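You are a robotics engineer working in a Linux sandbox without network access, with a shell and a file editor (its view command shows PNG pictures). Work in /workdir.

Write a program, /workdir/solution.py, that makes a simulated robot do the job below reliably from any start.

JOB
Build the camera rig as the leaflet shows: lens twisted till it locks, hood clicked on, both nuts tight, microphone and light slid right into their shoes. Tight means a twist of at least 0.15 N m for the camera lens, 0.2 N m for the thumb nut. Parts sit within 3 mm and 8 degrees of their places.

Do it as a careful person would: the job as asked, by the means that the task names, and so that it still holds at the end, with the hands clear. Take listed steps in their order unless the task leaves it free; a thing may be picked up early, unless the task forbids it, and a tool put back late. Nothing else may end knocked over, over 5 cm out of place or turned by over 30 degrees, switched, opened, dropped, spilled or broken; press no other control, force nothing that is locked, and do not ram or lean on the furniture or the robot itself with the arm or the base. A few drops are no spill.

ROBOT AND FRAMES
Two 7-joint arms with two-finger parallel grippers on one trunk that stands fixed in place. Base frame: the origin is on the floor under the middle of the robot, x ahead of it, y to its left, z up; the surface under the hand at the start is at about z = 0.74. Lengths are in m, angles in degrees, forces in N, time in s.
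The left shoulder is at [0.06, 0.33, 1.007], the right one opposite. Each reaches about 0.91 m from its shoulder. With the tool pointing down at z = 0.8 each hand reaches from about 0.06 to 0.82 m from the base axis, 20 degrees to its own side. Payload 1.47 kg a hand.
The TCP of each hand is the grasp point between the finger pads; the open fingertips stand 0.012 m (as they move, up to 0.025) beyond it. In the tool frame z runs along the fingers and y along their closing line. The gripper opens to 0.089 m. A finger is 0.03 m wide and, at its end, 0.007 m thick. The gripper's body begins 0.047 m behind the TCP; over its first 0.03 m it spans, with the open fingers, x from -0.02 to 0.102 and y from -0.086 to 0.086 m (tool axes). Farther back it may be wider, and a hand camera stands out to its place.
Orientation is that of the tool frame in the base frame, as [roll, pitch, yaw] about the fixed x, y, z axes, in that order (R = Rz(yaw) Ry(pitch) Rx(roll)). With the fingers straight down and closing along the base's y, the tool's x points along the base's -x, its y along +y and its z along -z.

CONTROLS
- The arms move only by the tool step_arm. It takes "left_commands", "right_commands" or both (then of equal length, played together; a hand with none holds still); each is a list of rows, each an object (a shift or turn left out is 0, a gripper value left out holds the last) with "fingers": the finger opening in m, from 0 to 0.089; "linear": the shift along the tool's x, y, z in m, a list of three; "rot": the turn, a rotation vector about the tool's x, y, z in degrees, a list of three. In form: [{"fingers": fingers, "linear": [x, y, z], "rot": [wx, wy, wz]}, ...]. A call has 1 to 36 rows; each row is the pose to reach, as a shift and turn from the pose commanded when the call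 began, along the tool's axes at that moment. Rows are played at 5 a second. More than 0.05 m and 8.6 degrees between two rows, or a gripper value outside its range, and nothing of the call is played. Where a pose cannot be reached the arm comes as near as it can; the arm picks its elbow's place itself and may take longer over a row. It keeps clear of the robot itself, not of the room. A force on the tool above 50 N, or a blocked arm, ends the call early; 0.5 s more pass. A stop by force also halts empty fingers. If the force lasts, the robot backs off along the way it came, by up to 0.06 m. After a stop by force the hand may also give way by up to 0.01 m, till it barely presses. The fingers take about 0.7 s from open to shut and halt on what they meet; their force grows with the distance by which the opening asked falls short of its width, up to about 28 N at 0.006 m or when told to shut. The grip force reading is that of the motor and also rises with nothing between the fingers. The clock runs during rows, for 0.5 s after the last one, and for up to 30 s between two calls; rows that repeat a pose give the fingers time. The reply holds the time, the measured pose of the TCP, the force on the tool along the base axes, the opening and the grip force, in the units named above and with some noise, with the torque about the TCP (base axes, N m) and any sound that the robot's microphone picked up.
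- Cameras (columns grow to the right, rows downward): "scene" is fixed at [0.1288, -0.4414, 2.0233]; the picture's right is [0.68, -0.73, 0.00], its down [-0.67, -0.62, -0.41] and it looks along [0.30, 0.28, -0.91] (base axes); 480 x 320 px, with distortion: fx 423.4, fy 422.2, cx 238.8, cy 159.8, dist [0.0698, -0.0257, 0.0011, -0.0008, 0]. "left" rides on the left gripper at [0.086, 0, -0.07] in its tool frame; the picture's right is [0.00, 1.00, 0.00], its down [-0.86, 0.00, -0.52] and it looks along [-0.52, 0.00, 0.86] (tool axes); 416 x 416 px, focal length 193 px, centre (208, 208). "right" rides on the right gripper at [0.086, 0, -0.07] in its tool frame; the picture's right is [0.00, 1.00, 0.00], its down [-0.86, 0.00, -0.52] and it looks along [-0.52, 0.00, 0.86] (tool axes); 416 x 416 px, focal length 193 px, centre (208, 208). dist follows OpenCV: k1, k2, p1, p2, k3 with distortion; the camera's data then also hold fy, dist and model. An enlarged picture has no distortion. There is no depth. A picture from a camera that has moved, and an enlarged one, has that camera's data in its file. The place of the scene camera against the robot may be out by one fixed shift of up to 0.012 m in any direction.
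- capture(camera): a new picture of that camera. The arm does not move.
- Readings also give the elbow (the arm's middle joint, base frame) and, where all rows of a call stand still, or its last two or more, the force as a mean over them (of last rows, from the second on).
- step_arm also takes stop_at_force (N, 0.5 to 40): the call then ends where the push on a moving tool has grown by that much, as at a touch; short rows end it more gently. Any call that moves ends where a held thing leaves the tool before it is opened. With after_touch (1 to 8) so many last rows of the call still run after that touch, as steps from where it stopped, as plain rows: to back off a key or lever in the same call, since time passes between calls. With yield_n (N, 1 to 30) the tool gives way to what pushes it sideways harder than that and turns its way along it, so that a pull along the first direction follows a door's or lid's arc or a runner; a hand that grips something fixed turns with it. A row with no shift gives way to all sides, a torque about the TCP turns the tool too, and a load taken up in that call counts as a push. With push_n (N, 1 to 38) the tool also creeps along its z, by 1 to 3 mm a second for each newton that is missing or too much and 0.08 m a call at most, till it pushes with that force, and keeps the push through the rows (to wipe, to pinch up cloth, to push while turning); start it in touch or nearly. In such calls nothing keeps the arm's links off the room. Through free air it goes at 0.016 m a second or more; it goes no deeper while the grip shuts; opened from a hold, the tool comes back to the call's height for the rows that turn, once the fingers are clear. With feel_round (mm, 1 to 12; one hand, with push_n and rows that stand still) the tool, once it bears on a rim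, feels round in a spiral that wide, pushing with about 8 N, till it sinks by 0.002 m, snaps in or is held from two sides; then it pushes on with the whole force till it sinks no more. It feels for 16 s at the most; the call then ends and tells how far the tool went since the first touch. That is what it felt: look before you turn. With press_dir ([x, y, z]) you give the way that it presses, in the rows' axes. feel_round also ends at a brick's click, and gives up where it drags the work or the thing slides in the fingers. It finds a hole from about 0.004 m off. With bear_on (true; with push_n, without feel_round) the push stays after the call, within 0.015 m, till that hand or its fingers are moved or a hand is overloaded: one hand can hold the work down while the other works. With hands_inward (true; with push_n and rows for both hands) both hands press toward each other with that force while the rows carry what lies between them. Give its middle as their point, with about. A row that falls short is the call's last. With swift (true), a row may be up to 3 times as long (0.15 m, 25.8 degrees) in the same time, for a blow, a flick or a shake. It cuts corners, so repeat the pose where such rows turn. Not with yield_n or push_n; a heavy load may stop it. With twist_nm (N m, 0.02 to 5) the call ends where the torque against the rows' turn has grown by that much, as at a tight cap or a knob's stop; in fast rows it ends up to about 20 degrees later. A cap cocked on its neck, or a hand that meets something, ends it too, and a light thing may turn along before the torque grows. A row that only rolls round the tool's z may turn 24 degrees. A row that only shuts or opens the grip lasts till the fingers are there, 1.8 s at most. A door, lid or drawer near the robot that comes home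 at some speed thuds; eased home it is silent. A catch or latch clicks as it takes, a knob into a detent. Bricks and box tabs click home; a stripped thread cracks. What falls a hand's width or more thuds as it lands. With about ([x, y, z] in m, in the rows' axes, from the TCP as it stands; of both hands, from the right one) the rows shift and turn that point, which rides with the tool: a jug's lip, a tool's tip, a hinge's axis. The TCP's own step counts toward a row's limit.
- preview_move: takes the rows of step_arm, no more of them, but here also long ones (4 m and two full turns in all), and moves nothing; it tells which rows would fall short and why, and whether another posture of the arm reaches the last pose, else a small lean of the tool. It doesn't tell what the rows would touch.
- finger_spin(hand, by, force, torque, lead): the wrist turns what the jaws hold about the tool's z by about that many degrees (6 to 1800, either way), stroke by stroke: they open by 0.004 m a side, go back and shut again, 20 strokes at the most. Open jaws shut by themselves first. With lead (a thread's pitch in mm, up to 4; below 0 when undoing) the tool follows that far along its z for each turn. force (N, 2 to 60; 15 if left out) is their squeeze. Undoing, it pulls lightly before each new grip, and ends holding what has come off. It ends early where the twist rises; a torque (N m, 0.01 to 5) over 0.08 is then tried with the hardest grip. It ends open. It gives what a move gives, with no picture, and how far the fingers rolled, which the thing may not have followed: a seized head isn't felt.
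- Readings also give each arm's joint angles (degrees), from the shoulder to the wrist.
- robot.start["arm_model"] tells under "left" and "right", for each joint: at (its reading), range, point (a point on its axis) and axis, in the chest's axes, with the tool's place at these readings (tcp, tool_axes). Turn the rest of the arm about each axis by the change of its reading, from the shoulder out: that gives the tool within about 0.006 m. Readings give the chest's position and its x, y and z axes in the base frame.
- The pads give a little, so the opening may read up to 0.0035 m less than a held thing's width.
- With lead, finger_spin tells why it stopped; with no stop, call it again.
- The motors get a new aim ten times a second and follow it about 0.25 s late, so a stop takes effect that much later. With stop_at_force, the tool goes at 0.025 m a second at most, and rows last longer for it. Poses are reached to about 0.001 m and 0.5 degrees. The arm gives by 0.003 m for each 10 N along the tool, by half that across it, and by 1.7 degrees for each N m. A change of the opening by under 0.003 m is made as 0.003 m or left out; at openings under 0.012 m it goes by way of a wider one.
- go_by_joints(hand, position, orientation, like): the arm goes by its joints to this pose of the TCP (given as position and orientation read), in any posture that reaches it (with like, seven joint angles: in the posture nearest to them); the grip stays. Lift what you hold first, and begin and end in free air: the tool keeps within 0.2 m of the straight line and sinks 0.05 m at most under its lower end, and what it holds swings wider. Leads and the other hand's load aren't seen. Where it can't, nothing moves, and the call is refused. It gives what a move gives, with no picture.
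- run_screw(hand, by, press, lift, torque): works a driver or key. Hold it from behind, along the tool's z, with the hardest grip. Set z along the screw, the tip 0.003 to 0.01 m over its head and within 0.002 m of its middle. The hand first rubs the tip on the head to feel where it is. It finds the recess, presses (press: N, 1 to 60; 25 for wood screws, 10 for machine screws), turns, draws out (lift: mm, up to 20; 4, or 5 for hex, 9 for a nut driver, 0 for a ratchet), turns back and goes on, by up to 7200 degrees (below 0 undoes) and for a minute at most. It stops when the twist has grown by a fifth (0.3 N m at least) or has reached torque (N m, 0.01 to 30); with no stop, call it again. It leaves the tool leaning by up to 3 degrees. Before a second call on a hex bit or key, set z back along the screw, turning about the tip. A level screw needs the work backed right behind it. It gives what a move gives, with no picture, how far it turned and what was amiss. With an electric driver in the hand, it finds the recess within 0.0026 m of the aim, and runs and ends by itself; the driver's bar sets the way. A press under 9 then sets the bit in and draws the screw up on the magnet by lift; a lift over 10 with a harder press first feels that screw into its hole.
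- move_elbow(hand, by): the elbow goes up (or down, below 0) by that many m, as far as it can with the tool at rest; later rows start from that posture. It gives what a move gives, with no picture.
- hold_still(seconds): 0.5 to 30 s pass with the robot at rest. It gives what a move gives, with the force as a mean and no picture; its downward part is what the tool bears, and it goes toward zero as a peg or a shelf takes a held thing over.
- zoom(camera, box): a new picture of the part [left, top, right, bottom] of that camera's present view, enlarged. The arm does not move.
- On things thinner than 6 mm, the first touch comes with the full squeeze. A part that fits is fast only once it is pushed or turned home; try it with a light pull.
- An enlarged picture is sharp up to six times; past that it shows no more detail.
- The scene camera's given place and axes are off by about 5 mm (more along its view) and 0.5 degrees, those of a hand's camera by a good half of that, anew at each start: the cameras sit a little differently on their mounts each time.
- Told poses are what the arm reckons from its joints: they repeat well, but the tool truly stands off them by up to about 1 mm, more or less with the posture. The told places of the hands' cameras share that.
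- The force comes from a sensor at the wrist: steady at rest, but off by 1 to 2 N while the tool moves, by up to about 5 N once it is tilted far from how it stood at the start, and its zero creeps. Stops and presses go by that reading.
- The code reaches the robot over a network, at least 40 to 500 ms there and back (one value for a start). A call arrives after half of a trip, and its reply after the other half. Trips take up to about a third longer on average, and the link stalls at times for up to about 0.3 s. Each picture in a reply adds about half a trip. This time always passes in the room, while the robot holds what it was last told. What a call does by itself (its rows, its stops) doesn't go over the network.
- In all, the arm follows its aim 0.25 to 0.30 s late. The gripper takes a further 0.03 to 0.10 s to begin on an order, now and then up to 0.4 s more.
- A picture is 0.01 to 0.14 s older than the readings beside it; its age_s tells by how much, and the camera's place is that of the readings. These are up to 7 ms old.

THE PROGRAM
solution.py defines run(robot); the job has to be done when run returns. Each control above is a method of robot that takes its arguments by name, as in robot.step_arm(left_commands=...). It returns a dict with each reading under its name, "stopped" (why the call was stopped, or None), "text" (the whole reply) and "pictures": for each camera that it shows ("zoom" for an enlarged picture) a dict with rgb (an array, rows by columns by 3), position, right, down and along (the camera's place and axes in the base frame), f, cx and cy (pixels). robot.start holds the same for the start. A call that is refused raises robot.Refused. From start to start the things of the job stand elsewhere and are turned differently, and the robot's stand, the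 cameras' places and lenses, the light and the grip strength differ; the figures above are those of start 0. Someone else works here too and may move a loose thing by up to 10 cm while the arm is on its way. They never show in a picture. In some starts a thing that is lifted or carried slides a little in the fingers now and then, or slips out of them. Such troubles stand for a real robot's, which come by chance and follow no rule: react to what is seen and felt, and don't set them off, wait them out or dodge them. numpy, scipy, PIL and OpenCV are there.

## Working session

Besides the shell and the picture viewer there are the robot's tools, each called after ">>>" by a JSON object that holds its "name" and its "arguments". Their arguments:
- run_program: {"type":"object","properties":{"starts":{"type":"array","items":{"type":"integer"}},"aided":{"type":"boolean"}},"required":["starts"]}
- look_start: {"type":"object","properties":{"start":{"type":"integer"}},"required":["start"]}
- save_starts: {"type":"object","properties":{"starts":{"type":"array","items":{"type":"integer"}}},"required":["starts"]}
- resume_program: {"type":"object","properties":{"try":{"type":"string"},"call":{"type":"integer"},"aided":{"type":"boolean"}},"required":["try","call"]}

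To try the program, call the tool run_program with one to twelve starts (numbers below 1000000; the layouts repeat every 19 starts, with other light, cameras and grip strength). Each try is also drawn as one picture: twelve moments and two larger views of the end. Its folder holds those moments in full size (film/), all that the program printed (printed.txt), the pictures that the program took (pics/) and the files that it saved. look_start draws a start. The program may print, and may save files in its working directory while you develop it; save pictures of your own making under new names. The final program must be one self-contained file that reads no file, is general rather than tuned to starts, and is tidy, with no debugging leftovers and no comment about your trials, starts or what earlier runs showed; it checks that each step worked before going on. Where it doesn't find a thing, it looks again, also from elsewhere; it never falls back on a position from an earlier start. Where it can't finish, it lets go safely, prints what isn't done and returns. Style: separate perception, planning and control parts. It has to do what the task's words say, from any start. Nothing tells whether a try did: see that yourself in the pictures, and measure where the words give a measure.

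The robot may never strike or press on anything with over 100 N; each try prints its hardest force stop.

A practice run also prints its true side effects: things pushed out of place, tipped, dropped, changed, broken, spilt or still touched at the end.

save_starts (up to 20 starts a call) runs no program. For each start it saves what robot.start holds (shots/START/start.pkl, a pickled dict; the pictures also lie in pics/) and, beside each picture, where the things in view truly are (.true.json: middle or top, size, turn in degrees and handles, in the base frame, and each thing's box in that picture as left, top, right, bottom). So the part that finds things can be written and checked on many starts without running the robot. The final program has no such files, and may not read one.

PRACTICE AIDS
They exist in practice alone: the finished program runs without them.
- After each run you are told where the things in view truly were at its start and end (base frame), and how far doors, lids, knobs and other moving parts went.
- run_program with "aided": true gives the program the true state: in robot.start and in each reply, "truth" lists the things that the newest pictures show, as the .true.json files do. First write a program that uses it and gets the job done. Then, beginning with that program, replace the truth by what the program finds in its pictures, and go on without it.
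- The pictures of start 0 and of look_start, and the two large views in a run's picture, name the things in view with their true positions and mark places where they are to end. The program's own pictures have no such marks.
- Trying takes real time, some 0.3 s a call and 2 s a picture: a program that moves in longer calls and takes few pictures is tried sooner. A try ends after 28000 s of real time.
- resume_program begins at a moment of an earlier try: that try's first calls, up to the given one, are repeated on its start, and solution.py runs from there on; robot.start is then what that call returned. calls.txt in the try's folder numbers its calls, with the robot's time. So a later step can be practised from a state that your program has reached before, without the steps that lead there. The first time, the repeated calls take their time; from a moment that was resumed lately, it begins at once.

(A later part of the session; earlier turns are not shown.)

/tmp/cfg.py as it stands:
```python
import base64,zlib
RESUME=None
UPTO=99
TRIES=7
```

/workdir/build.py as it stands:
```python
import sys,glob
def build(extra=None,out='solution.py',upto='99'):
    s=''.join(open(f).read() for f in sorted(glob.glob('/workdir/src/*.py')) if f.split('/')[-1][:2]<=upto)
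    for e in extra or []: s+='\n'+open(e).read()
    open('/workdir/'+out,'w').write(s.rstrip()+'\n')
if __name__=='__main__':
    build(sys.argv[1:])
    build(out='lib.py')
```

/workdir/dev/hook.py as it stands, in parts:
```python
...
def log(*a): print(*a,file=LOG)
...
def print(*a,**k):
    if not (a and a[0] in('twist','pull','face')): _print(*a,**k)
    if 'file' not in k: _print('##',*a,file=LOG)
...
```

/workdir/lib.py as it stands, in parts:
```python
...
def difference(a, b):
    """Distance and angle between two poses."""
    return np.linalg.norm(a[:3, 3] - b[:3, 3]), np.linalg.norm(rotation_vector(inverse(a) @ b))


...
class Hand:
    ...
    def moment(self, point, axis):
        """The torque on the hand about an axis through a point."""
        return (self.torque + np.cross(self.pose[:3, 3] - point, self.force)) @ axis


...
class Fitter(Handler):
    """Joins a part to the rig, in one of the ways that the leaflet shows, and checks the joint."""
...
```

>>> {"name": "run_program", "arguments": {"starts": [200,201,202,203,204,205,206,207]}}

```text
start 200: the program ran to its end; ended at 1547 s after 597 calls; force stops 0; side effects: none; picture: runs/052_start200/film.png
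truly, at the start (base frame, m): rig base middle [0.618, -0.06, 0.793], turned -90.0 degrees; video camera middle [0.407, 0.026, 0.765], turned -69.0 degrees; battery pack middle [0.709, -0.299, 0.765], turned -64.0 degrees; top bar middle [0.745, -0.036, 0.762], turned -82.0 degrees; wooden grip middle [0.599, 0.132, 0.777], turned 130.0 degrees; wooden grip middle [0.725, 0.174, 0.777], turned 81.0 degrees; shotgun microphone middle [0.43, 0.186, 0.758], turned 5.0 degrees; video light middle [0.526, -0.237, 0.77], turned -84.0 degrees; amber filter middle [0.631, -0.31, 0.774], turned -76.0 degrees; camera lens middle [0.47, -0.142, 0.764], turned -113.0 degrees; lens hood middle [0.396, -0.236, 0.751], turned 74.0 degrees; thumb nut middle [0.497, 0.037, 0.747], turned -13.0 degrees; thumb nut middle [0.498, 0.112, 0.747], turned -119.0 degrees; large sail middle [0.455, -0.408, 0.784], turned -90.0 degrees; large sail middle [0.455, -0.463, 0.784], turned -90.0 degrees; long mast middle [0.62, -0.415, 0.813], turned -90.0 degrees
truly, at the end (base frame, m): rig base middle [0.621, -0.061, 0.793], turned -91.0 degrees; video camera middle [0.6, -0.06, 0.787], turned -91.0 degrees; battery pack middle [0.653, -0.062, 0.778], turned -91.0 degrees; top bar middle [0.603, -0.061, 0.835], turned -92.0 degrees; wooden grip middle [0.601, -0.168, 0.79], turned 60.0 degrees; wooden grip middle [0.606, 0.047, 0.79], turned 112.0 degrees; shotgun microphone middle [0.612, -0.014, 0.854], turned -92.0 degrees; video light middle [0.612, -0.109, 0.866], turned -91.0 degrees; amber filter middle [0.605, -0.108, 0.883], turned -91.0 degrees; camera lens middle [0.556, -0.059, 0.786], turned 88.0 degrees; lens hood middle [0.527, -0.058, 0.786], turned 89.0 degrees; thumb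 nut middle [0.6, -0.169, 0.843], turned -38.0 degrees; thumb nut middle [0.606, 0.047, 0.843], turned 95.0 degrees; large sail middle [0.455, -0.408, 0.784], turned -90.0 degrees; large sail middle [0.455, -0.463, 0.784], turned -90.0 degrees; large sail middle [0.455, -0.518, 0.784], turned -90.0 degrees
The rig is built.

start 201: the program ran to its end; ended at 1725 s after 619 calls; force stops 0; side effects: none; picture: runs/052_start201/film.png
truly, at the start (base frame, m): rig base middle [0.678, -0.219, 0.793], turned -91.0 degrees; video camera middle [0.477, -0.108, 0.765], turned -77.0 degrees; battery pack middle [0.778, -0.425, 0.765], turned -21.0 degrees; top bar middle [0.785, -0.213, 0.762], turned -95.0 degrees; wooden grip middle [0.572, -0.131, 0.777], turned -20.0 degrees; wooden grip middle [0.55, -0.23, 0.777], turned 12.0 degrees; shotgun microphone middle [0.455, 0.014, 0.758], turned 138.0 degrees; video light middle [0.48, -0.419, 0.77], turned -148.0 degrees; amber filter middle [0.688, -0.458, 0.774], turned -126.0 degrees; camera lens middle [0.449, -0.231, 0.764], turned 115.0 degrees; lens hood middle [0.492, -0.334, 0.751], turned 168.0 degrees; thumb nut middle [0.69, 0.017, 0.747], turned -115.0 degrees; thumb nut middle [0.627, 0.012, 0.747], turned 86.0 degrees; large sail middle [0.505, -0.558, 0.784], turned -90.0 degrees; large sail middle [0.505, -0.613, 0.784], turned -90.0 degrees; filter block middle [0.688, -0.458, 0.749], turned -126.0 degrees
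truly, at the end (base frame, m): rig base middle [0.689, -0.213, 0.793], turned -95.0 degrees; video camera middle [0.668, -0.21, 0.787], turned -95.0 degrees; battery pack middle [0.721, -0.215, 0.778], turned 85.0 degrees; top bar middle [0.671, -0.212, 0.835], turned -95.0 degrees; wooden grip middle [0.662, -0.318, 0.79], turned 4.0 degrees; wooden grip middle [0.681, -0.103, 0.79], turned 6.0 degrees; shotgun microphone middle [0.682, -0.165, 0.854], turned -96.0 degrees; video light middle [0.678, -0.26, 0.866], turned -95.0 degrees; amber filter middle [0.672, -0.259, 0.883], turned -95.0 degrees; camera lens middle [0.624, -0.207, 0.786], turned 85.0 degrees; lens hood middle [0.596, -0.204, 0.786], turned 85.0 degrees; thumb nut middle [0.681, -0.104, 0.843], turned -137.0 degrees; thumb nut middle [0.662, -0.319, 0.843], turned 60.0 degrees; large sail middle [0.505, -0.558, 0.784], turned -90.0 degrees; large sail middle [0.505, -0.613, 0.784], turned -90.0 degrees; large sail middle [0.505, -0.668, 0.784], turned -90.0 degrees
lens: the lens did not lock
microphone: the microphone is not where it was
The rig is built.

start 202: the program ran to its end; ended at 1508 s after 553 calls; force stops 0; side effects: none; picture: runs/052_start202/film.png
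truly, at the start (base frame, m): rig base middle [0.576, -0.008, 0.793], turned -81.0 degrees; video camera middle [0.434, 0.069, 0.765], turned -86.0 degrees; battery pack middle [0.446, -0.282, 0.765], turned -175.0 degrees; top bar middle [0.723, 0.122, 0.762], turned -88.0 degrees; wooden grip middle [0.362, 0.134, 0.777], turned 81.0 degrees; wooden grip middle [0.552, 0.209, 0.777], turned 87.0 degrees; shotgun microphone middle [0.411, 0.248, 0.758], turned 97.0 degrees; video light middle [0.495, -0.207, 0.77], turned -52.0 degrees; amber filter middle [0.578, -0.21, 0.774], turned -66.0 degrees; camera lens middle [0.426, -0.047, 0.764], turned -110.0 degrees; lens hood middle [0.37, -0.176, 0.751], turned -75.0 degrees; thumb nut middle [0.606, 0.208, 0.747], turned 113.0 degrees; thumb nut middle [0.59, 0.257, 0.747], turned 93.0 degrees; large sail middle [0.455, -0.358, 0.784], turned -90.0 degrees; filter block middle [0.577, -0.21, 0.749], turned -66.0 degrees; large sail middle [0.455, -0.413, 0.784], turned -90.0 degrees
truly, at the end (base frame, m): rig base middle [0.581, -0.007, 0.793], turned -81.0 degrees; video camera middle [0.561, -0.01, 0.787], turned -81.0 degrees; battery pack middle [0.613, -0.002, 0.778], turned 99.0 degrees; top bar middle [0.564, -0.01, 0.835], turned -82.0 degrees; wooden grip middle [0.58, -0.117, 0.79], turned 89.0 degrees; wooden grip middle [0.548, 0.097, 0.79], turned 94.0 degrees; shotgun microphone middle [0.564, 0.038, 0.854], turned -81.0 degrees; video light middle [0.581, -0.056, 0.866], turned -81.0 degrees; amber filter middle [0.575, -0.057, 0.883], turned -81.0 degrees; camera lens middle [0.517, -0.017, 0.786], turned 99.0 degrees; lens hood middle [0.489, -0.021, 0.786], turned -81.0 degrees; thumb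 nut middle [0.58, -0.116, 0.843], turned 92.0 degrees; thumb nut middle [0.548, 0.097, 0.843], turned 56.0 degrees; large sail middle [0.455, -0.413, 0.784], turned -90.0 degrees; large sail middle [0.455, -0.468, 0.784], turned -90.0 degrees; large sail middle [0.455, -0.358, 0.784], turned -90.0 degrees
left nut: it slipped
The rig is built.

start 203: the program ran to its end; ended at 1516 s after 551 calls; force stops 0; side effects: none; picture: runs/052_start203/film.png
truly, at the start (base frame, m): rig base middle [0.668, -0.11, 0.793], turned -90.0 degrees; video camera middle [0.442, -0.019, 0.765], turned -91.0 degrees; battery pack middle [0.766, -0.238, 0.765], turned 104.0 degrees; top bar middle [0.791, -0.048, 0.762], turned -87.0 degrees; wooden grip middle [0.714, 0.129, 0.777], turned 78.0 degrees; wooden grip middle [0.566, 0.019, 0.777], turned -65.0 degrees; shotgun microphone middle [0.488, 0.081, 0.758], turned -75.0 degrees; video light middle [0.561, -0.282, 0.77], turned -52.0 degrees; amber filter middle [0.726, -0.358, 0.774], turned -79.0 degrees; camera lens middle [0.532, -0.12, 0.764], turned 50.0 degrees; lens hood middle [0.438, -0.212, 0.751], turned 11.0 degrees; thumb nut middle [0.656, 0.057, 0.747], turned -2.0 degrees; thumb nut middle [0.597, 0.134, 0.747], turned 96.0 degrees
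truly, at the end (base frame, m): rig base middle [0.672, -0.111, 0.793], turned -91.0 degrees; video camera middle [0.651, -0.11, 0.787], turned -91.0 degrees; battery pack middle [0.704, -0.111, 0.778], turned -91.0 degrees; top bar middle [0.655, -0.111, 0.835], turned -91.0 degrees; wooden grip middle [0.655, -0.003, 0.79], turned 74.0 degrees; wooden grip middle [0.652, -0.219, 0.79], turned -96.0 degrees; shotgun microphone middle [0.662, -0.063, 0.854], turned -91.0 degrees; video light middle [0.665, -0.159, 0.866], turned -90.0 degrees; amber filter middle [0.659, -0.158, 0.883], turned -90.0 degrees; camera lens middle [0.607, -0.11, 0.786], turned 89.0 degrees; lens hood middle [0.578, -0.109, 0.786], turned -91.0 degrees; thumb nut middle [0.653, -0.218, 0.843], turned -88.0 degrees; thumb nut middle [0.655, -0.002, 0.843], turned 75.0 degrees; large sail middle [0.505, -0.458, 0.784], turned -90.0 degrees; large sail middle [0.505, -0.513, 0.784], turned -90.0 degrees; large sail middle [0.505, -0.568, 0.784], turned -90.0 degrees
microphone: the microphone is not in its place
The rig is built.

start 204: the program ran to its end; ended at 1488 s after 545 calls; force stops 0; side effects: none; picture: runs/052_start204/film.png
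truly, at the start (base frame, m): rig base middle [0.618, -0.102, 0.793], turned -93.0 degrees; video camera middle [0.415, -0.021, 0.765], turned -145.0 degrees; battery pack middle [0.398, -0.295, 0.765], turned 38.0 degrees; top bar middle [0.737, -0.137, 0.762], turned -98.0 degrees; wooden grip middle [0.467, 0.082, 0.777], turned 89.0 degrees; wooden grip middle [0.713, 0.103, 0.777], turned 124.0 degrees; shotgun microphone middle [0.368, 0.101, 0.758], turned 8.0 degrees; video light middle [0.476, -0.309, 0.77], turned 61.0 degrees; amber filter middle [0.727, -0.331, 0.774], turned -115.0 degrees; camera lens middle [0.364, -0.138, 0.764], turned -96.0 degrees; lens hood middle [0.498, -0.134, 0.751], turned -86.0 degrees; thumb nut middle [0.591, 0.068, 0.747], turned 123.0 degrees; thumb nut middle [0.468, 0.157, 0.747], turned -123.0 degrees; large sail middle [0.455, -0.458, 0.784], turned -90.0 degrees; large sail middle [0.455, -0.513, 0.784], turned -90.0 degrees; long mast middle [0.62, -0.465, 0.813], turned -90.0 degrees
truly, at the end (base frame, m): rig base middle [0.622, -0.103, 0.793], turned -93.0 degrees; video camera middle [0.601, -0.102, 0.787], turned -93.0 degrees; battery pack middle [0.654, -0.105, 0.778], turned -93.0 degrees; top bar middle [0.605, -0.102, 0.835], turned -93.0 degrees; wooden grip middle [0.6, -0.211, 0.79], turned 85.0 degrees; wooden grip middle [0.611, 0.005, 0.79], turned 153.0 degrees; shotgun microphone middle [0.615, -0.055, 0.854], turned -93.0 degrees; video light middle [0.613, -0.15, 0.866], turned -92.0 degrees; amber filter middle [0.607, -0.15, 0.883], turned -92.0 degrees; camera lens middle [0.558, -0.1, 0.786], turned 87.0 degrees; lens hood middle [0.529, -0.098, 0.786], turned -93.0 degrees; thumb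 nut middle [0.599, -0.21, 0.843], turned -75.0 degrees; thumb nut middle [0.61, 0.005, 0.843], turned -137.0 degrees; large sail middle [0.455, -0.458, 0.784], turned -90.0 degrees; large sail middle [0.455, -0.513, 0.784], turned -90.0 degrees; large sail middle [0.455, -0.568, 0.784], turned -90.0 degrees
The rig is built.

start 205: the program ran to its end; ended at 1364 s after 577 calls; force stops 0; side effects: none; picture: runs/052_start205/film.png
truly, at the start (base frame, m): rig base middle [0.622, -0.112, 0.793], turned -91.0 degrees; video camera middle [0.426, -0.021, 0.765], turned -47.0 degrees; battery pack middle [0.558, -0.442, 0.765], turned -69.0 degrees; top bar middle [0.741, -0.068, 0.762], turned -96.0 degrees; wooden grip middle [0.412, 0.157, 0.777], turned 176.0 degrees; wooden grip middle [0.607, 0.084, 0.777], turned -108.0 degrees; shotgun microphone middle [0.408, 0.085, 0.758], turned -83.0 degrees; video light middle [0.486, -0.283, 0.77], turned -107.0 degrees; amber filter middle [0.585, -0.321, 0.774], turned -102.0 degrees; camera lens middle [0.4, -0.131, 0.764], turned -98.0 degrees; lens hood middle [0.408, -0.33, 0.751], turned -151.0 degrees; thumb nut middle [0.544, 0.099, 0.747], turned -8.0 degrees; thumb nut middle [0.592, 0.15, 0.747], turned -163.0 degrees; large sail middle [0.455, -0.458, 0.784], turned -90.0 degrees; filter block middle [0.584, -0.321, 0.749], turned -102.0 degrees; large sail middle [0.455, -0.513, 0.784], turned -90.0 degrees
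truly, at the end (base frame, m): rig base middle [0.625, -0.113, 0.793], turned -92.0 degrees; video camera middle [0.605, -0.112, 0.787], turned -92.0 degrees; battery pack middle [0.657, -0.114, 0.778], turned 88.0 degrees; top bar middle [0.608, -0.112, 0.835], turned -92.0 degrees; wooden grip middle [0.611, -0.004, 0.79], turned 174.0 degrees; wooden grip middle [0.603, -0.22, 0.79], turned -51.0 degrees; shotgun microphone middle [0.618, -0.065, 0.854], turned -92.0 degrees; video light middle [0.617, -0.16, 0.866], turned -92.0 degrees; amber filter middle [0.61, -0.16, 0.883], turned -92.0 degrees; camera lens middle [0.561, -0.11, 0.786], turned 88.0 degrees; lens hood middle [0.532, -0.109, 0.786], turned 88.0 degrees; thumb nut middle [0.604, -0.22, 0.843], turned -29.0 degrees; thumb nut middle [0.612, -0.004, 0.843], turned 176.0 degrees; large sail middle [0.455, -0.458, 0.784], turned -90.0 degrees; large sail middle [0.455, -0.513, 0.784], turned -90.0 degrees; large sail middle [0.455, -0.568, 0.784], turned -90.0 degrees
camera: it slipped
camera: it slipped
The rig is built.

start 206: the program ran to its end; ended at 1365 s after 554 calls; force stops 0; side effects: none; picture: runs/052_start206/film.png
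truly, at the start (base frame, m): rig base middle [0.608, -0.199, 0.793], turned 83.0 degrees; video camera middle [0.423, -0.11, 0.765], turned -90.0 degrees; battery pack middle [0.426, -0.419, 0.765], turned 104.0 degrees; top bar middle [0.73, -0.177, 0.762], turned -91.0 degrees; wooden grip middle [0.742, -0.012, 0.777], turned -70.0 degrees; wooden grip middle [0.601, -0.023, 0.777], turned 144.0 degrees; shotgun microphone middle [0.387, 0.036, 0.758], turned -29.0 degrees; video light middle [0.508, -0.43, 0.77], turned -48.0 degrees; amber filter middle [0.733, -0.371, 0.774], turned -97.0 degrees; camera lens middle [0.39, -0.215, 0.764], turned -73.0 degrees; lens hood middle [0.421, -0.317, 0.751], turned -78.0 degrees; thumb nut middle [0.473, -0.205, 0.747], turned -163.0 degrees; thumb nut middle [0.527, -0.001, 0.747], turned 43.0 degrees; large sail middle [0.455, -0.558, 0.784], turned -90.0 degrees; large sail middle [0.455, -0.613, 0.784], turned -90.0 degrees; long mast middle [0.62, -0.565, 0.813], turned -90.0 degrees
truly, at the end (base frame, m): rig base middle [0.61, -0.205, 0.793], turned -100.0 degrees; video camera middle [0.59, -0.201, 0.787], turned -100.0 degrees; battery pack middle [0.642, -0.211, 0.778], turned 80.0 degrees; top bar middle [0.593, -0.202, 0.835], turned -100.0 degrees; wooden grip middle [0.612, -0.095, 0.79], turned 9.0 degrees; wooden grip middle [0.574, -0.308, 0.79], turned -153.0 degrees; shotgun microphone middle [0.608, -0.156, 0.854], turned -100.0 degrees; video light middle [0.595, -0.252, 0.866], turned -100.0 degrees; amber filter middle [0.588, -0.251, 0.883], turned -100.0 degrees; camera lens middle [0.546, -0.193, 0.786], turned -100.0 degrees; lens hood middle [0.518, -0.188, 0.786], turned -100.0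 degrees; thumb nut middle [0.574, -0.308, 0.843], turned 176.0 degrees; thumb nut middle [0.612, -0.096, 0.843], turned 14.0 degrees; large sail middle [0.455, -0.558, 0.784], turned -90.0 degrees; large sail middle [0.455, -0.613, 0.784], turned -90.0 degrees; large sail middle [0.455, -0.668, 0.784], turned -90.0 degrees
right grip: it slipped
The rig is built.

start 207: the program ran to its end; ended at 1236 s after 492 calls; force stops 0; side effects: none; picture: runs/052_start207/film.png
truly, at the start (base frame, m): rig base middle [0.614, -0.079, 0.793], turned -80.0 degrees; video camera middle [0.457, -0.042, 0.765], turned -9.0 degrees; battery pack middle [0.45, -0.354, 0.765], turned -57.0 degrees; top bar middle [0.749, -0.117, 0.762], turned -95.0 degrees; wooden grip middle [0.648, 0.128, 0.777], turned -97.0 degrees; wooden grip middle [0.346, 0.033, 0.777], turned -87.0 degrees; shotgun microphone middle [0.462, 0.126, 0.758], turned 43.0 degrees; video light middle [0.526, -0.361, 0.77], turned -42.0 degrees; amber filter middle [0.643, -0.308, 0.774], turned -77.0 degrees; camera lens middle [0.398, -0.129, 0.764], turned -90.0 degrees; lens hood middle [0.413, -0.243, 0.751], turned -6.0 degrees; thumb nut middle [0.474, 0.034, 0.747], turned 180.0 degrees; thumb nut middle [0.551, 0.155, 0.747], turned -129.0 degrees; large sail middle [0.455, -0.458, 0.784], turned -90.0 degrees; large sail middle [0.455, -0.513, 0.784], turned -90.0 degrees; filter block middle [0.642, -0.309, 0.749], turned -77.0 degrees
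truly, at the end (base frame, m): rig base middle [0.62, -0.08, 0.793], turned -81.0 degrees; video camera middle [0.6, -0.083, 0.787], turned -81.0 degrees; battery pack middle [0.652, -0.075, 0.778], turned -81.0 degrees; top bar middle [0.603, -0.084, 0.835], turned -81.0 degrees; wooden grip middle [0.587, 0.024, 0.79], turned 2.0 degrees; wooden grip middle [0.62, -0.189, 0.79], turned -78.0 degrees; shotgun microphone middle [0.603, -0.035, 0.854], turned -81.0 degrees; video light middle [0.622, -0.129, 0.866], turned -81.0 degrees; amber filter middle [0.616, -0.13, 0.883], turned -81.0 degrees; camera lens middle [0.557, -0.09, 0.786], turned 99.0 degrees; lens hood middle [0.528, -0.095, 0.786], turned -81.0 degrees; thumb nut middle [0.62, -0.19, 0.843], turned 176.0 degrees; thumb nut middle [0.586, 0.023, 0.843], turned -143.0 degrees; large sail middle [0.455, -0.458, 0.784], turned -90.0 degrees; large sail middle [0.455, -0.513, 0.784], turned -90.0 degrees; large sail middle [0.455, -0.568, 0.784], turned -90.0 degrees
The rig is built.
```

View /workdir/runs/052_start201/film.png

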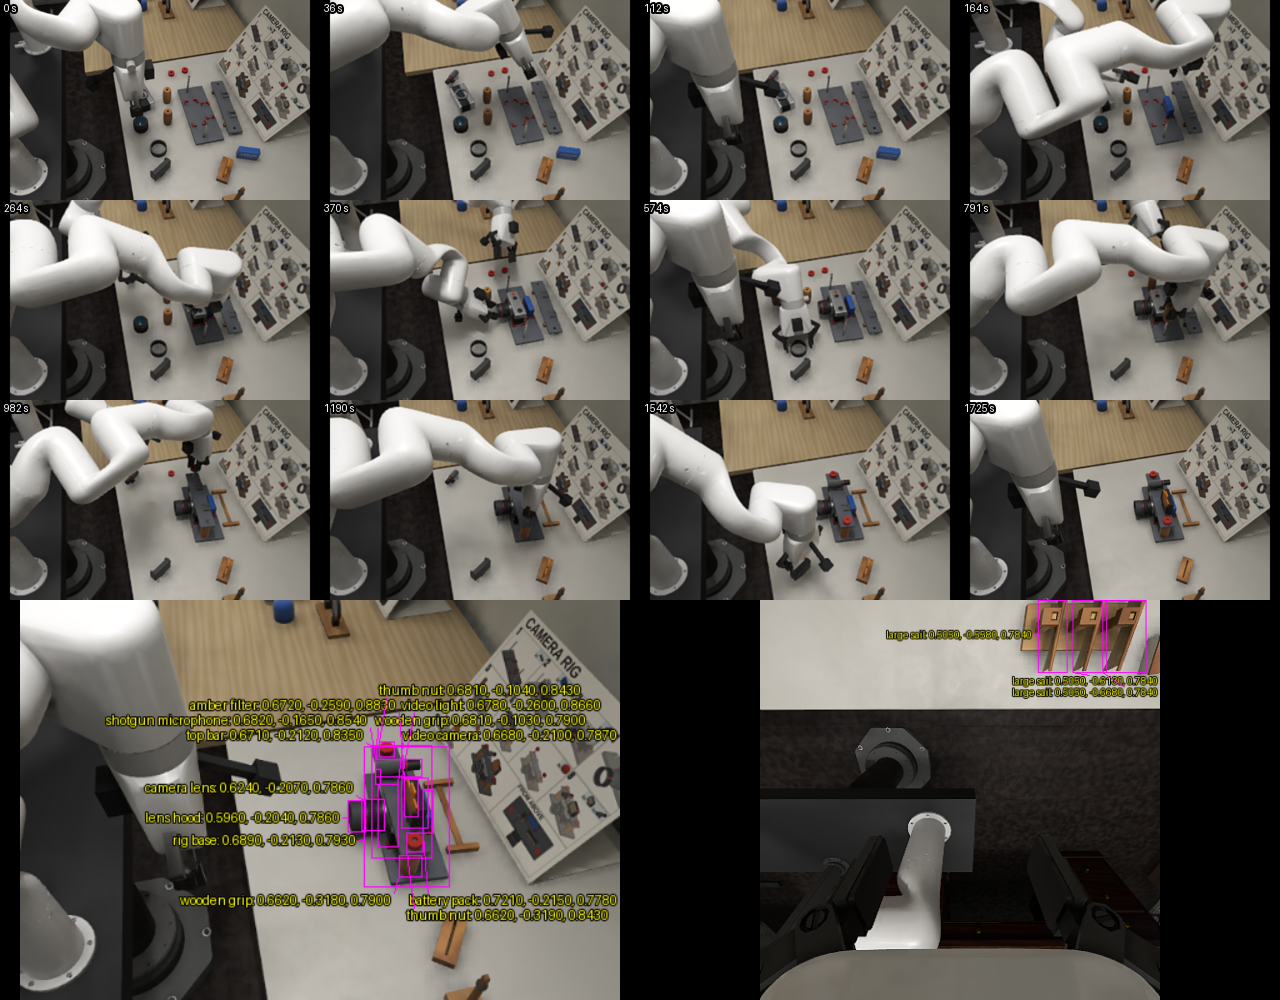

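```bash
cd /workdir; ls runs/052_start201; cat runs/052_start201/printed.txt; sed -n 60,200p runs/052_start201/calls.txt | cut -c1-200
```

```text
calls.txt
film
film.png
pics
printed.txt
solution.py
lens: the lens did not lock
microphone: the microphone is not where it was
The rig is built.
60 139.3 s go_by_joints
61 142.5 s step_arm
62 143.1 s zoom
63 143.8 s zoom
64 145.9 s step_arm
65 148.8 s step_arm
66 149.3 s zoom
67 149.9 s zoom
68 152.4 s step_arm
69 154.4 s step_arm
70 155.8 s step_arm
71 158.2 s step_arm
72 158.8 s zoom
73 159.5 s zoom
74 164.1 s step_arm
75 167.1 s go_by_joints
76 169.4 s step_arm
77 171.9 s go_by_joints
78 175.1 s step_arm
79 175.6 s zoom
80 178.8 s step_arm
81 179.3 s zoom
82 183.2 s step_arm
83 185.4 s step_arm
84 187.4 s step_arm
85 187.9 s preview_move
86 193.2 s step_arm
87 193.7 s zoom
88 196.2 s go_by_joints
89 198.5 s step_arm
90 199.0 s zoom
91 199.7 s zoom
92 203.2 s step_arm
93 206.6 s step_arm
94 208.7 s step_arm
95 210.2 s step_arm
96 213.6 s step_arm
97 214.1 s zoom
98 217.7 s step_arm
99 221.6 s go_by_joints
100 222.3 s preview_move
101 228.3 s step_arm
102 232.1 s go_by_joints
103 234.5 s step_arm
104 235.0 s zoom
105 235.7 s zoom
106 238.7 s step_arm
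107 241.7 s step_arm
108 242.2 s zoom
109 242.9 s zoom
110 245.8 s step_arm
111 247.3 s step_arm
112 248.8 s step_arm
113 251.1 s step_arm
114 252.6 s step_arm
115 255.1 s step_arm
116 255.6 s zoom
117 256.3 s zoom
118 264.3 s step_arm
119 267.8 s go_by_joints
120 270.5 s step_arm
121 274.4 s go_by_joints
122 277.0 s step_arm
123 277.5 s zoom
124 280.4 s step_arm
125 280.9 s zoom
126 284.3 s step_arm
127 286.0 s step_arm
128 288.0 s step_arm
129 288.5 s zoom
130 289.3 s preview_move
131 292.6 s step_arm
132 296.1 s step_arm
133 297.6 s step_arm
134 300.1 s step_arm
135 300.7 s zoom
136 315.1 s step_arm
137 320.2 s go_by_joints
138 323.8 s step_arm
139 324.3 s zoom
140 327.2 s step_arm
141 327.7 s zoom
142 331.1 s step_arm
143 333.0 s step_arm
144 335.1 s step_arm
145 335.7 s zoom
146 337.0 s zoom
147 337.8 s preview_move
148 343.3 s step_arm
149 347.5 s go_by_joints
150 349.9 s step_arm
151 350.4 s zoom
152 351.1 s zoom
153 354.3 s step_arm
154 356.6 s step_arm
155 357.1 s zoom
156 357.8 s zoom
157 361.4 s step_arm
158 362.9 s step_arm
159 364.4 s step_arm
160 365.9 s step_arm
161 368.4 s step_arm
162 370.4 s step_arm
163 372.4 s step_arm
164 374.2 s step_arm
165 380.1 s step_arm
166 382.1 s step_arm
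167 384.1 s step_arm
168 386.2 s step_arm
169 387.7 s step_arm
170 390.7 s step_arm
171 393.0 s step_arm
172 394.8 s step_arm
173 400.4 s step_arm
174 402.8 s step_arm
175 404.6 s step_arm
176 406.4 s step_arm
177 408.1 s step_arm
178 410.1 s step_arm
179 411.9 s step_arm
180 413.7 s step_arm
181 415.6 s step_arm
182 417.4 s step_arm
183 419.7 s step_arm
184 422.5 s step_arm
185 425.8 s step_arm
186 427.9 s step_arm
187 429.8 s step_arm
188 431.4 s step_arm
189 433.4 s step_arm
190 435.4 s step_arm
191 437.2 s step_arm
192 439.1 s step_arm
193 440.9 s step_arm
194 442.7 s step_arm
195 444.5 s step_arm
196 446.4 s step_arm
197 448.4 s step_arm
198 450.2 s step_arm
199 451.9 s step_arm
200 454.0 s step_arm
```

```bash
cd /workdir; sed -n 200,262p runs/052_start201/calls.txt | cut -c1-200 | tr '\n' ';'; echo; cat dev/hook.py; cat dev/mk.py; cat dev/x9.py
```

```text
200 454.0 s step_arm;201 455.5 s step_arm;202 457.3 s step_arm;203 459.1 s step_arm;204 464.5 s step_arm;205 466.3 s step_arm;206 469.4 s step_arm;207 471.2 s step_arm;208 473.1 s step_arm;209 478.5 s step_arm;210 480.3 s step_arm;211 483.3 s step_arm;212 485.1 s step_arm;213 486.9 s step_arm;214 493.2 s step_arm;215 494.6 s step_arm;216 496.8 s step_arm;217 499.3 s step_arm;218 500.6 s step_arm;219 502.9 s step_arm;220 505.7 s step_arm;221 510.6 s go_by_joints;222 514.4 s go_by_joints;223 517.8 s step_arm;224 518.2 s zoom;225 522.2 s step_arm;226 525.0 s step_arm;227 527.4 s step_arm;228 529.4 s step_arm;229 531.4 s step_arm;230 533.2 s step_arm;231 534.5 s step_arm;232 536.3 s step_arm;233 537.9 s step_arm;234 539.3 s step_arm;235 541.4 s step_arm;236 543.3 s step_arm;237 544.7 s step_arm;238 546.5 s step_arm;239 548.1 s step_arm;240 550.5 s step_arm;241 551.0 s zoom;242 556.3 s step_arm;243 559.2 s go_by_joints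;244 563.3 s go_by_joints;245 566.7 s step_arm;246 567.2 s zoom;247 569.9 s step_arm;248 570.5 s zoom;249 573.8 s step_arm;250 576.0 s step_arm;251 578.0 s step_arm;252 578.5 s zoom;253 579.2 s preview_move;254 579.9 s preview_move;255 583.6 s step_arm;256 587.0 s go_by_joints;257 589.3 s go_by_joints;258 592.8 s step_arm;259 596.8 s go_by_joints;260 599.4 s step_arm;261 599.9 s zoom;262 600.6 s zoom;

# ---- development hook
import time, pickle, traceback, sys, os
np.set_printoptions(precision=2,suppress=True,linewidth=200)
NAMES={'rig base':'base','video camera':'camera','battery pack':'battery','top bar':'bar','wooden grip':'grip','shotgun microphone':'microphone','video light':'light','amber filter':'filter','camera lens':'lens','lens hood':'hood','thumb nut':'nut'}
LOG=open('log.txt','w',buffering=1)
def log(*a): print(*a,file=LOG)
_print=print
def print(*a,**k):
    if not (a and a[0] in('twist','pull','face')): _print(*a,**k)
    if 'file' not in k: _print('##',*a,file=LOG)
PV=1
class Spy:
    def __init__(s,r,n=0):
        s.r=r; s.n=n; s.start=r.start; s.Refused=r.Refused; s.truth={}; s.t=0; s.W=None; s.stale={}; s.cpu=time.process_time()
    def __getattr__(s,name):
        def f(**kw):
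            cpu=time.process_time()-s.cpu
            try: L=getattr(s.r,name)(**kw)
            except s.Refused as e:
                log('   REFUSED',name,e); raise
            finally: s.cpu=time.process_time()
            if name=='preview_move':
                log('       preview',L['text'][:150]); s.n+=PV; return L
            s.n+=1; s.last=L
            who=[f.name for f in traceback.extract_stack()[:-1] if f.name not in('call','play','follow','f','run','attempt','<module>','<listcomp>','<lambda>','wrapped','_run_code','_run_module_as_main','__enter__','__exit__')][-3:]
            h=kw.get('hand') or kw.get('camera') or ('left' if 'left_commands' in kw else 'right' if 'right_commands' in kw else None)
            opt={k:v for k,v in kw.items() if k in('stop_at_force','push_n','feel_round','twist_nm','yield_n','by','torque','lead')}
            txt=''
            if 't' in L: s.t=L['t']
            for k in ([h] if h else ['left','right']):
                if k+'_position' in L:
                    txt+=' %s %s F%s g%.1f'%(k[0],np.array(L[k+'_position'])*1000,np.array(L.get(k+'_mean force',L[k+'_force'])),L[k+'_finger_gap']*1000)
            extra=[k[:260] for k in L['text'].split('\n') if ('out of reach' in k or not k.startswith(('left','right','chest','t:','stops so','picture','truth','stopped'))) and name not in('zoom','capture')]
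            st=(L.get('stopped') or '').replace('the force on the tool ','').split('; the commanded')[0][:200]
            log('%d t%.0f%s %s %s'%(s.n,s.t,' cpu%.1f'%cpu if cpu>1 else '','>'.join(who),name if name!='step_arm' else ''),opt or '',txt,st,extra or '')
            for t in L.get('truth') or []:
                k=NAMES.get(t['name'])
                if k and name in('zoom','capture'): s.truth.setdefault(s.n,[]).append((k,t))
            if s.W and name in('zoom','capture'):
                for t in s.W.known():
                    c=[(np.linalg.norm(np.array(u['centre'])-t.middle()),u) for k,u in s.truth.get(s.n,[]) if k==t.name.split()[-1]]
                    if c:
                        d,u=min(c,key=lambda c:c[0]); two=t.name.endswith(('nut','grip')) and len(c)<2 and d>0.105
                        if d>(0.0035 if isinstance(t.carrier,Hand) else 0.007) and not two and abs(d-s.stale.get(t.name,0))>0.002 and s.n>30:
                            s.stale[t.name]=d; log('       STALE',t.name,'in hand' if isinstance(t.carrier,Hand) else '',(t.middle()-u['centre'])*1000,'tilt',u.get('tilt'))
            return L
        return f
def truth_err(t):
    c=[(np.linalg.norm(np.array(u['centre'])-t.middle()),u) for k,u in SPY.truth.get(SPY.n,[]) if k==t.name.split()[-1]]
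    if not c: return ''
    u=min(c,key=lambda c:c[0])[1]
    b=angle_between(t.pose[:3,2],EZ)
    return 'err%s'%((t.middle()-u['centre'])*1000).round(1)+(' TILT %.0f true %s'%(b,u.get('tilt')) if abs(b-u.get('tilt',b))>2.5 else '')
SHOT=[0]
def overlay(views,things,tag):
    ims=[]
    for v in views[:3]:
        im=cv2.resize((255*(v.rgb/255.)**0.75).astype(np.uint8),None,fx=1.5,fy=1.5,interpolation=cv2.INTER_CUBIC)
        for k,t in enumerate(things):
            at=inverse(v.camera)@t.pose
            o=Outline(v,t.shape,lambda x:at,None,[(sh,inverse(v.camera)@w) for sh,w in v.grippers+[(u.shape,u.pose) for u in SPY.W.known() if u is not t]]); o.trace(0)
            for p in o.pixels(0): cv2.circle(im,tuple(int(a) for a in ((p+0.5)*1.5-0.5)*16),12,[(0,255,0),(255,0,255),(0,255,255),(255,255,0)][k%4],-1,cv2.LINE_AA,4)
        ims.append(im)
    os.makedirs('ov',exist_ok=True)
    cv2.imwrite('ov/%03d_%s.jpg'%(SPY.n,tag),np.hstack(ims)[...,::-1])
def watch(name):
    old=getattr(Eyes,name)
    def wrapped(self,views,*a,**k):
        W=SPY.W; thing=a[0] if a else W.base; before=thing.pose; os.makedirs('fit',exist_ok=True); self.sup=[]
        pickle.dump(dict(name=name,thing=thing.name,views=[(cv2.imencode('.png',v.rgb)[1],v.told,v.f,v.centre,v.hand.name) for v in views],
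            hands=[(h.pose,h.gap,h.mount,h.flaw) for h in W.hands],things={n:(getattr(t.carrier,'name',None),t.local,t.found,t.width) for n,t in W.things.items()},truth=SPY.truth.get(SPY.n,[])),open('fit/%03d_%s.pkl'%(SPY.n,name),'wb'))
        r=old(self,views,*a,**k)
        d=difference(before,thing.pose)
        log('      ',name,thing.name,'moved %.1f mm %.1f deg'%(d[0]*1000,d[1]),self.sup,truth_err(thing),np.array(thing.misfit())*(1000,1000,1) if name=='locate_seated' else '')
        if name!='locate_rig' or not r:
            overlay(views,[t for t in W.known() if t.carrier or t in (thing,W.base)],name+'_'+thing.name.replace(' ','_'))
        return r
    setattr(Eyes,name,wrapped)
for n in ('locate','locate_held','locate_rig','locate_seated'): watch(n)
_t=Eyes.track
def trk(self,*a):
    r=_t(self,*a); self.sup.append(round(float(r),2)); return r
Eyes.track=trk; Eyes.sup=[]
_find=Chart.verify
def cf(self,thing,*a):
    r=_find(self,thing,*a); log('       find',thing.name,'%.2f'%r[0],None if r[1] is None else (r[1][:3,3]*1000,round(yaw_of(r[1])),round(r[1][2,2],1))); return r
Chart.verify=cf
_se=Eyes.search
def se(self,chart,things,*a):
    W=SPY.W
    if SPY.n>60:
        os.makedirs('fit',exist_ok=True)
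        tru=[u for n in sorted(SPY.truth) if n>SPY.n-26 for u in SPY.truth[n]]
        pickle.dump(dict(name='search',thing=things[0].name if things else 'base',views=[(cv2.imencode('.png',v.rgb)[1],v.told,v.f,v.centre,v.hand.name) for v in chart.views],grippers=[[(at) for _,at in v.grippers] for v in chart.views],
            hands=[(h.pose,h.gap,h.mount,h.flaw) for h in W.hands],things={n:(getattr(t.carrier,'name',None),t.local,t.found,t.width) for n,t in W.things.items()},truth=tru,clutter=W.clutter,bare=W.bare),open('fit/%03d_search.pkl'%SPY.n,'wb'))
        for t in things: log('       truly',t.name,[(u['centre'],u['yaw'],u.get('tilt')) for k,u in tru if k==t.name.split()[-1]][-2:])
    return _se(self,chart,things,*a)
Eyes.search=se
_rv=Eyes.review; _fit=Eyes.fit
def fit2(self,views,fr,*a,**k):
    r=_fit(self,views,fr,*a,**k)
    if sys._getframe(1).f_code.co_name=='review':
        t=fr.thing; h=r[None]; REV.append('%s %d %.2f%s'%(t.name,len(h),support(h),(np.array(t.misfit())*(1000,1000,1)).round(1) if t.fitted else ''))
    return r
REV=[]
def rv(self,views):
    REV.clear(); W=SPY.W; os.makedirs('fit',exist_ok=True)
    tru=[u for n in sorted(SPY.truth) if n>SPY.n-26 for u in SPY.truth[n]]
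    pickle.dump(dict(name='review',thing=(W.lost()+[W.base])[0].name,views=[(cv2.imencode('.png',v.rgb)[1],v.told,v.f,v.centre,v.hand.name) for v in views],grippers=[[(at) for _,at in v.grippers] for v in views],
        hands=[(h.pose,h.gap,h.mount,h.flaw) for h in W.hands],things={n:(getattr(t.carrier,'name',None),t.local,t.found,t.width) for n,t in W.things.items()},truth=tru,clutter=W.clutter,bare=W.bare),open('fit/%03d_review.pkl'%SPY.n,'wb'))
    a=set(W.lost()); _rv(self,views); log('       review','; '.join(REV))
    if set(W.lost())-a: print('review lost',[t.name for t in set(W.lost())-a])
Eyes.review=rv; Eyes.fit=fit2
_tr=Planner.transfer
def tr(self,thing,*a):
    r=_tr(self,thing,*a)
    if sys._getframe(1).f_code.co_name=='bring': log('       plan',thing.name,r and [(x.hand.name,'tilt %.0f'%angle_between(x.poses[-1][:3,2],-EZ),'tcp',x.grasp.tool[:3,3]*1000,'gap %.0f'%(x.gap*1000)) for x in (r[0],r[2]) if x],r and bool(r[1]))
    return r
Planner.transfer=tr
_lw=Planner.low_ways
def lw(self,hand,target):
    n=0
    for w in _lw(self,hand,target):
        n+=1; log('       low way',[round(p[2,3]*1000) for p in [hand.aim]+w],'turn %.0f'%difference(hand.aim,target)[1]); yield w
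    log('       NO LOW WAY after',n)
Planner.low_ways=lw
def dump(b,k):
    W=b.world
    st=dict(k=k,n=SPY.n,clutter=W.clutter,bare=W.bare,hands=[(h.aim,h.mount,h.flaw) for h in W.hands],things={n:(getattr(t.carrier,'name',None),t.local,t.found,t.width) for n,t in W.things.items()},start={a:SPY.start[a] for a in('arm_model','chest position','pictures')})
    pickle.dump(st,open('state%02d.pkl'%k,'wb')); log('STATE',k,'call',SPY.n)
def restore(b,st):
    W=b.world; W.clutter,W.bare=st['clutter'],st['bare']
    for h,v in zip(W.hands,st['hands']): h.aim,h.mount,h.flaw=v
    for n,(c,l,f,w) in st['things'].items():
        t=W.things[n]; t.carrier=W.things.get(c) or {h.name:h for h in W.hands}.get(c); t.local,t.found,t.width=l,f,w
        if t.fitted: t.local=t.seat; t.done=True
    b.way_made=st['k']>3
def run(robot):
    global SPY
    st=pickle.loads(RESUME) if RESUME else None
    SPY=Spy(robot,st['n'] if st else 0)
    if st: SPY.start={**robot.start,**st['start']}
    b=Builder(SPY); SPY.W=b.world; b.TRIES=TRIES
    t0=time.time()
    try:
        if st: restore(b,st)
        else: b.survey(); b.base_site=b.planner.base_site(); b.world.lost() and print('lost',[t.name for t in b.world.lost()])
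        order=['place_base','battery','camera','make_way']+[t.name for t,_ in b.leaflet[2:]]; seen=set()
        while step:=b.next_step() or b.inspect():
            k=order.index(step[1].__name__ if step[0] is b.world.base else step[0].name)
            if k not in seen: seen.add(k); dump(b,k)
            if k>=UPTO: break
            b.work(*step)
        else:
            dump(b,14); b.leave(); print('BUILT')
        if 'extra' in globals(): extra(b)
    except Trouble as e: print('GAVE UP',e); b.leave()
    except Exception: print('CRASH',traceback.format_exc()[-600:])
    print('real %.0f cpu %.0f'%(time.time()-t0,time.process_time()))
import sys,glob,pickle
sys.path.insert(0,'/workdir')
from build import build
a=dict(x.split('=') for x in sys.argv[1:])
res=None
if 'from' in a:
    r,k=a['from'].split(':'); d=glob.glob(f'/workdir/runs/{r}*')[0]; st=pickle.load(open(f'{d}/state{int(k):02d}.pkl','rb'))
    for p in st['start']['pictures'].values(): p['rgb']=[0]*len(p['rgb'])
    st['bare']=st['bare'].astype('float32'); st['clutter']=st['clutter'].astype('float32')
    res=pickle.dumps(st); print('resume',d.split('/')[-1],'call',st['n'])
open('/tmp/cfg.py','w').write(f"import base64,zlib\nRESUME={'zlib.decompress(base64.b64decode(%r))'%__import__('base64').b64encode(__import__('zlib').compress(res)) if res else None}\nUPTO={a.get('upto',99)}\nTRIES={a.get('tries',6)}\n")
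build(['/tmp/cfg.py','/workdir/dev/hook.py']+(['/workdir/dev/'+a['x']] if 'x' in a else [])); build(out='lib.py')
# lab: any part falls at a random moment of its carry
DROPPED=set(); DICE=np.random.default_rng(); B=[]
_i=Builder.__init__
def ini(self,r):
    _i(self,r); B.append(self); names=[n for n in self.world.things if n!='base']
    self.who=list(DICE.choice(names,4,replace=False)); log('TO DROP',self.who)
Builder.__init__=ini
def drop(hand):
    b=B[0]; t=b.world.load(hand); DROPPED.add(t.name)
    log('DROP',t.name,t.middle()*1000,'in base',apply(inverse(b.world.base.pose),t.middle())*1000)
    b.arms.play(hand,[hand.aim]*2,min(hand.gap+0.014,0.089))
    t.lose(); raise Trouble('DROP')
_g=Arms.glide
def gl(self,hand,poses,**k):
    f1,f2=sys._getframe(1).f_code.co_name,sys._getframe(2).f_code.co_name
    W=SPY.W; t=W.load(hand)
    if f1=='carry' and f2=='lined_up' and t.name in B[0].who and t.name not in DROPPED:
        ps=in_between([hand.aim]+poses,0.01,4); i=int(len(ps)*DICE.random()**1.3)
        _g(self,hand,ps[min(1,i):i+1:2][:-1]+[ps[i]],**k)
        drop(hand)
    return _g(self,hand,poses,**k)
Arms.glide=gl
```

```bash
cd /workdir; cat > dev/x10.py <<'E'
_tw=Fitter.twist
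def tw(self,hand,centre,axis):
    _p=self.arms.play
    def p(h,poses,*a,**k):
        r=_p(h,poses,*a,**k); log('          moment %.3f'%hand.moment(centre,axis),'lag %.1f mm %.1f deg'%(difference(hand.aim,hand.pose)[0]*1000,difference(hand.aim,hand.pose)[1])); return r
    self.arms.play=p
    try: return _tw(self,hand,centre,axis)
    finally: del self.arms.play
Fitter.twist=tw
E
python3 dev/mk.py upto=5 x=x10.py
```

```text
(no output)
```

>>> {"name": "run_program", "arguments": {"starts": [201], "aided": true}}

```text
start 201: the program ran to its end; ended at 521 s after 234 calls; force stops 0; side effects: none; picture: runs/053_start201/film.png
truly, at the start (base frame, m): rig base middle [0.678, -0.219, 0.793], turned -91.0 degrees; video camera middle [0.477, -0.108, 0.765], turned -77.0 degrees; battery pack middle [0.778, -0.425, 0.765], turned -21.0 degrees; top bar middle [0.785, -0.213, 0.762], turned -95.0 degrees; wooden grip middle [0.572, -0.131, 0.777], turned -20.0 degrees; wooden grip middle [0.55, -0.23, 0.777], turned 12.0 degrees; shotgun microphone middle [0.455, 0.014, 0.758], turned 138.0 degrees; video light middle [0.48, -0.419, 0.77], turned -148.0 degrees; amber filter middle [0.688, -0.458, 0.774], turned -126.0 degrees; camera lens middle [0.449, -0.231, 0.764], turned 115.0 degrees; lens hood middle [0.492, -0.334, 0.751], turned 168.0 degrees; thumb nut middle [0.69, 0.017, 0.747], turned -115.0 degrees; thumb nut middle [0.627, 0.012, 0.747], turned 86.0 degrees; large sail middle [0.505, -0.558, 0.784], turned -90.0 degrees; large sail middle [0.505, -0.613, 0.784], turned -90.0 degrees; filter block middle [0.688, -0.458, 0.749], turned -126.0 degrees
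truly, at the end (base frame, m): rig base middle [0.678, -0.219, 0.793], turned -91.0 degrees; video camera middle [0.657, -0.218, 0.787], turned -91.0 degrees; battery pack middle [0.711, -0.219, 0.778], turned 89.0 degrees; top bar middle [0.785, -0.213, 0.762], turned -95.0 degrees; wooden grip middle [0.572, -0.131, 0.777], turned -20.0 degrees; wooden grip middle [0.452, -0.11, 0.777], turned 11.0 degrees; shotgun microphone middle [0.455, 0.014, 0.758], turned 138.0 degrees; video light middle [0.48, -0.419, 0.77], turned -148.0 degrees; amber filter middle [0.688, -0.458, 0.774], turned -126.0 degrees; camera lens middle [0.613, -0.218, 0.786], turned 89.0 degrees; lens hood middle [0.492, -0.334, 0.751], turned 168.0 degrees; thumb nut middle [0.69, 0.017, 0.747], turned -115.0 degrees; thumb nut middle [0.627, 0.012, 0.747], turned 86.0 degrees; bar rest middle [0.785, -0.213, 0.747], turned -95.0 degrees; filter block middle [0.688, -0.458, 0.749], turned -126.0 degrees; large sail middle [0.505, -0.558, 0.784], turned -90.0 degrees
camera: it slipped
camera: it slipped
real 324 cpu 74
```

```bash
cd /workdir; cat > solution.py <<'E'
import numpy as np
def run(robot):
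    print(robot.start['text'][:1500])
    for c in ('left','right'):
        r=robot.capture(camera=c)
        print([(t['name'],t['centre'],t['yaw'],t.get('tilt')) for t in r.get('truth',[]) if t['name'] in('camera lens','video camera','rig base')])
E
```

```text
(no output)
```

>>> {"name": "resume_program", "arguments": {"try": "052_start201", "call": 198, "aided": true}}

```text
start 201: the program ran to its end; ended at 452 s after 2 calls; force stops 0; side effects: rig lens is still touched; picture: runs/054_start201/film.png
truly, at the start (base frame, m): rig base middle [0.678, -0.219, 0.793], turned -91.0 degrees; video camera middle [0.477, -0.108, 0.765], turned -77.0 degrees; battery pack middle [0.778, -0.425, 0.765], turned -21.0 degrees; top bar middle [0.785, -0.213, 0.762], turned -95.0 degrees; wooden grip middle [0.572, -0.131, 0.777], turned -20.0 degrees; wooden grip middle [0.55, -0.23, 0.777], turned 12.0 degrees; shotgun microphone middle [0.455, 0.014, 0.758], turned 138.0 degrees; video light middle [0.48, -0.419, 0.77], turned -148.0 degrees; amber filter middle [0.688, -0.458, 0.774], turned -126.0 degrees; camera lens middle [0.449, -0.231, 0.764], turned 115.0 degrees; lens hood middle [0.492, -0.334, 0.751], turned 168.0 degrees; thumb nut middle [0.69, 0.017, 0.747], turned -115.0 degrees; thumb nut middle [0.627, 0.012, 0.747], turned 86.0 degrees; large sail middle [0.505, -0.558, 0.784], turned -90.0 degrees; large sail middle [0.505, -0.613, 0.784], turned -90.0 degrees; filter block middle [0.688, -0.458, 0.749], turned -126.0 degrees
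truly, at the end (base frame, m): rig base middle [0.683, -0.213, 0.793], turned -93.0 degrees; video camera middle [0.663, -0.211, 0.787], turned -93.0 degrees; battery pack middle [0.715, -0.215, 0.778], turned 87.0 degrees; top bar middle [0.785, -0.213, 0.762], turned -95.0 degrees; wooden grip middle [0.572, -0.131, 0.777], turned -20.0 degrees; shotgun microphone middle [0.455, 0.014, 0.758], turned 138.0 degrees; video light middle [0.48, -0.419, 0.77], turned -148.0 degrees; amber filter middle [0.688, -0.458, 0.774], turned -126.0 degrees; camera lens middle [0.619, -0.209, 0.786], turned 87.0 degrees; lens hood middle [0.492, -0.334, 0.751], turned 168.0 degrees; thumb nut middle [0.69, 0.017, 0.747], turned -115.0 degrees; thumb nut middle [0.627, 0.012, 0.747], turned 86.0 degrees; bar rest middle [0.785, -0.213, 0.747], turned -95.0 degrees; filter block middle [0.688, -0.458, 0.749], turned -126.0 degrees; rig leaflet middle [0.948, -0.174, 0.873], turned -87.0 degrees; large sail middle [0.505, -0.558, 0.784], turned -90.0 degrees
t: 450.2
left_position: [0.6547, -0.0695, 0.9097]
left_orientation: [-130.1, 33.3, 146.0]
left_force: [-1.6, -0.1, 2.1]
left_mean force: [-1.51, -0.14, 2.08]
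left_ft_torque: [0.26, -0.18, 0.17]
left_finger_gap: 0.0876
left_gripper_force: 0.1
left_joint angles: [11.9, 48.3, 12.6, 72.0, 55.6, 61.9, 121.0]
left_elbow: [0.3048, 0.2671, 1.163]
right_position: [0.5666, -0.2197, 0.8018]
right_orientation: [155.8, 44.6, 163.5]
right_force: [1.6, 0.8, -2.3]
right_mean force: [1.44, 1.21, -2.51]
right_ft_torque: [-0.06, -0.08, -0.07]
right_finger_gap: 0.0
right_gripper_force: 21.2
right_joint angles: [-65.7, 50.0, 69.0, 136.2, -148.4, 29.7, -53.6]
right_elbow: [0.2021, -0.5248, 1.1811]
right joints allow a turn about the tool's z of: [290.0, -180.0]
chest position: [-0.0001, -0.0001, 1.007]
chest axes: [[1.0, 0.0, 0.0], [0.0, 1.0, 0.0], [0.0, 0.0, 1.0]]
[('rig base', [0.683, -0.213, 0.793], -93.0, 0), ('video camera', [0.663, -0.211, 0.787], -93.0, 90), ('camera lens', [0.619, -0.209, 0.786], 87.0, 90)]
[('rig base', [0.683, -0.213, 0.793], -93.0, 0), ('video camera', [0.663, -0.211, 0.787], -93.0, 90), ('camera lens', [0.619, -0.209, 0.786], 87.0, 90)]
```

```bash
cd /workdir; ls runs/054_start201/pics runs/052_start201/pics | head -40; cat > solution.py <<'E'
import numpy as np
def run(robot):
    print([l for l in robot.start['text'].split('\n') if l.startswith(('right','stop','heard','t:'))])
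    for c in ('left','right'):
        r=robot.capture(camera=c)
    print([(t['name'],t['centre'],t['yaw'],t.get('tilt')) for t in r.get('truth',[]) if t['name'] in('camera lens','video camera','rig base')])
E
```

```text
runs/052_start201/pics:
000_left.json
000_left.png
000_right.json
000_right.png
000_scene.json
000_scene.png
004_left.json
004_left.png
006_left.json
006_left.png
009_left.json
009_left.png
011_left.json
011_left.png
014_left.json
014_left.png
016_left.json
016_left.png
020_right.json
020_right.png
023_right.json
023_right.png
025_right.json
025_right.png
028_right.json
028_right.png
030_right.json
030_right.png
033_right.json
033_right.png
036_zoom.json
036_zoom.png
038_zoom.json
038_zoom.png
041_zoom.json
041_zoom.png
044_zoom.json
044_zoom.png
046_zoom.json
```

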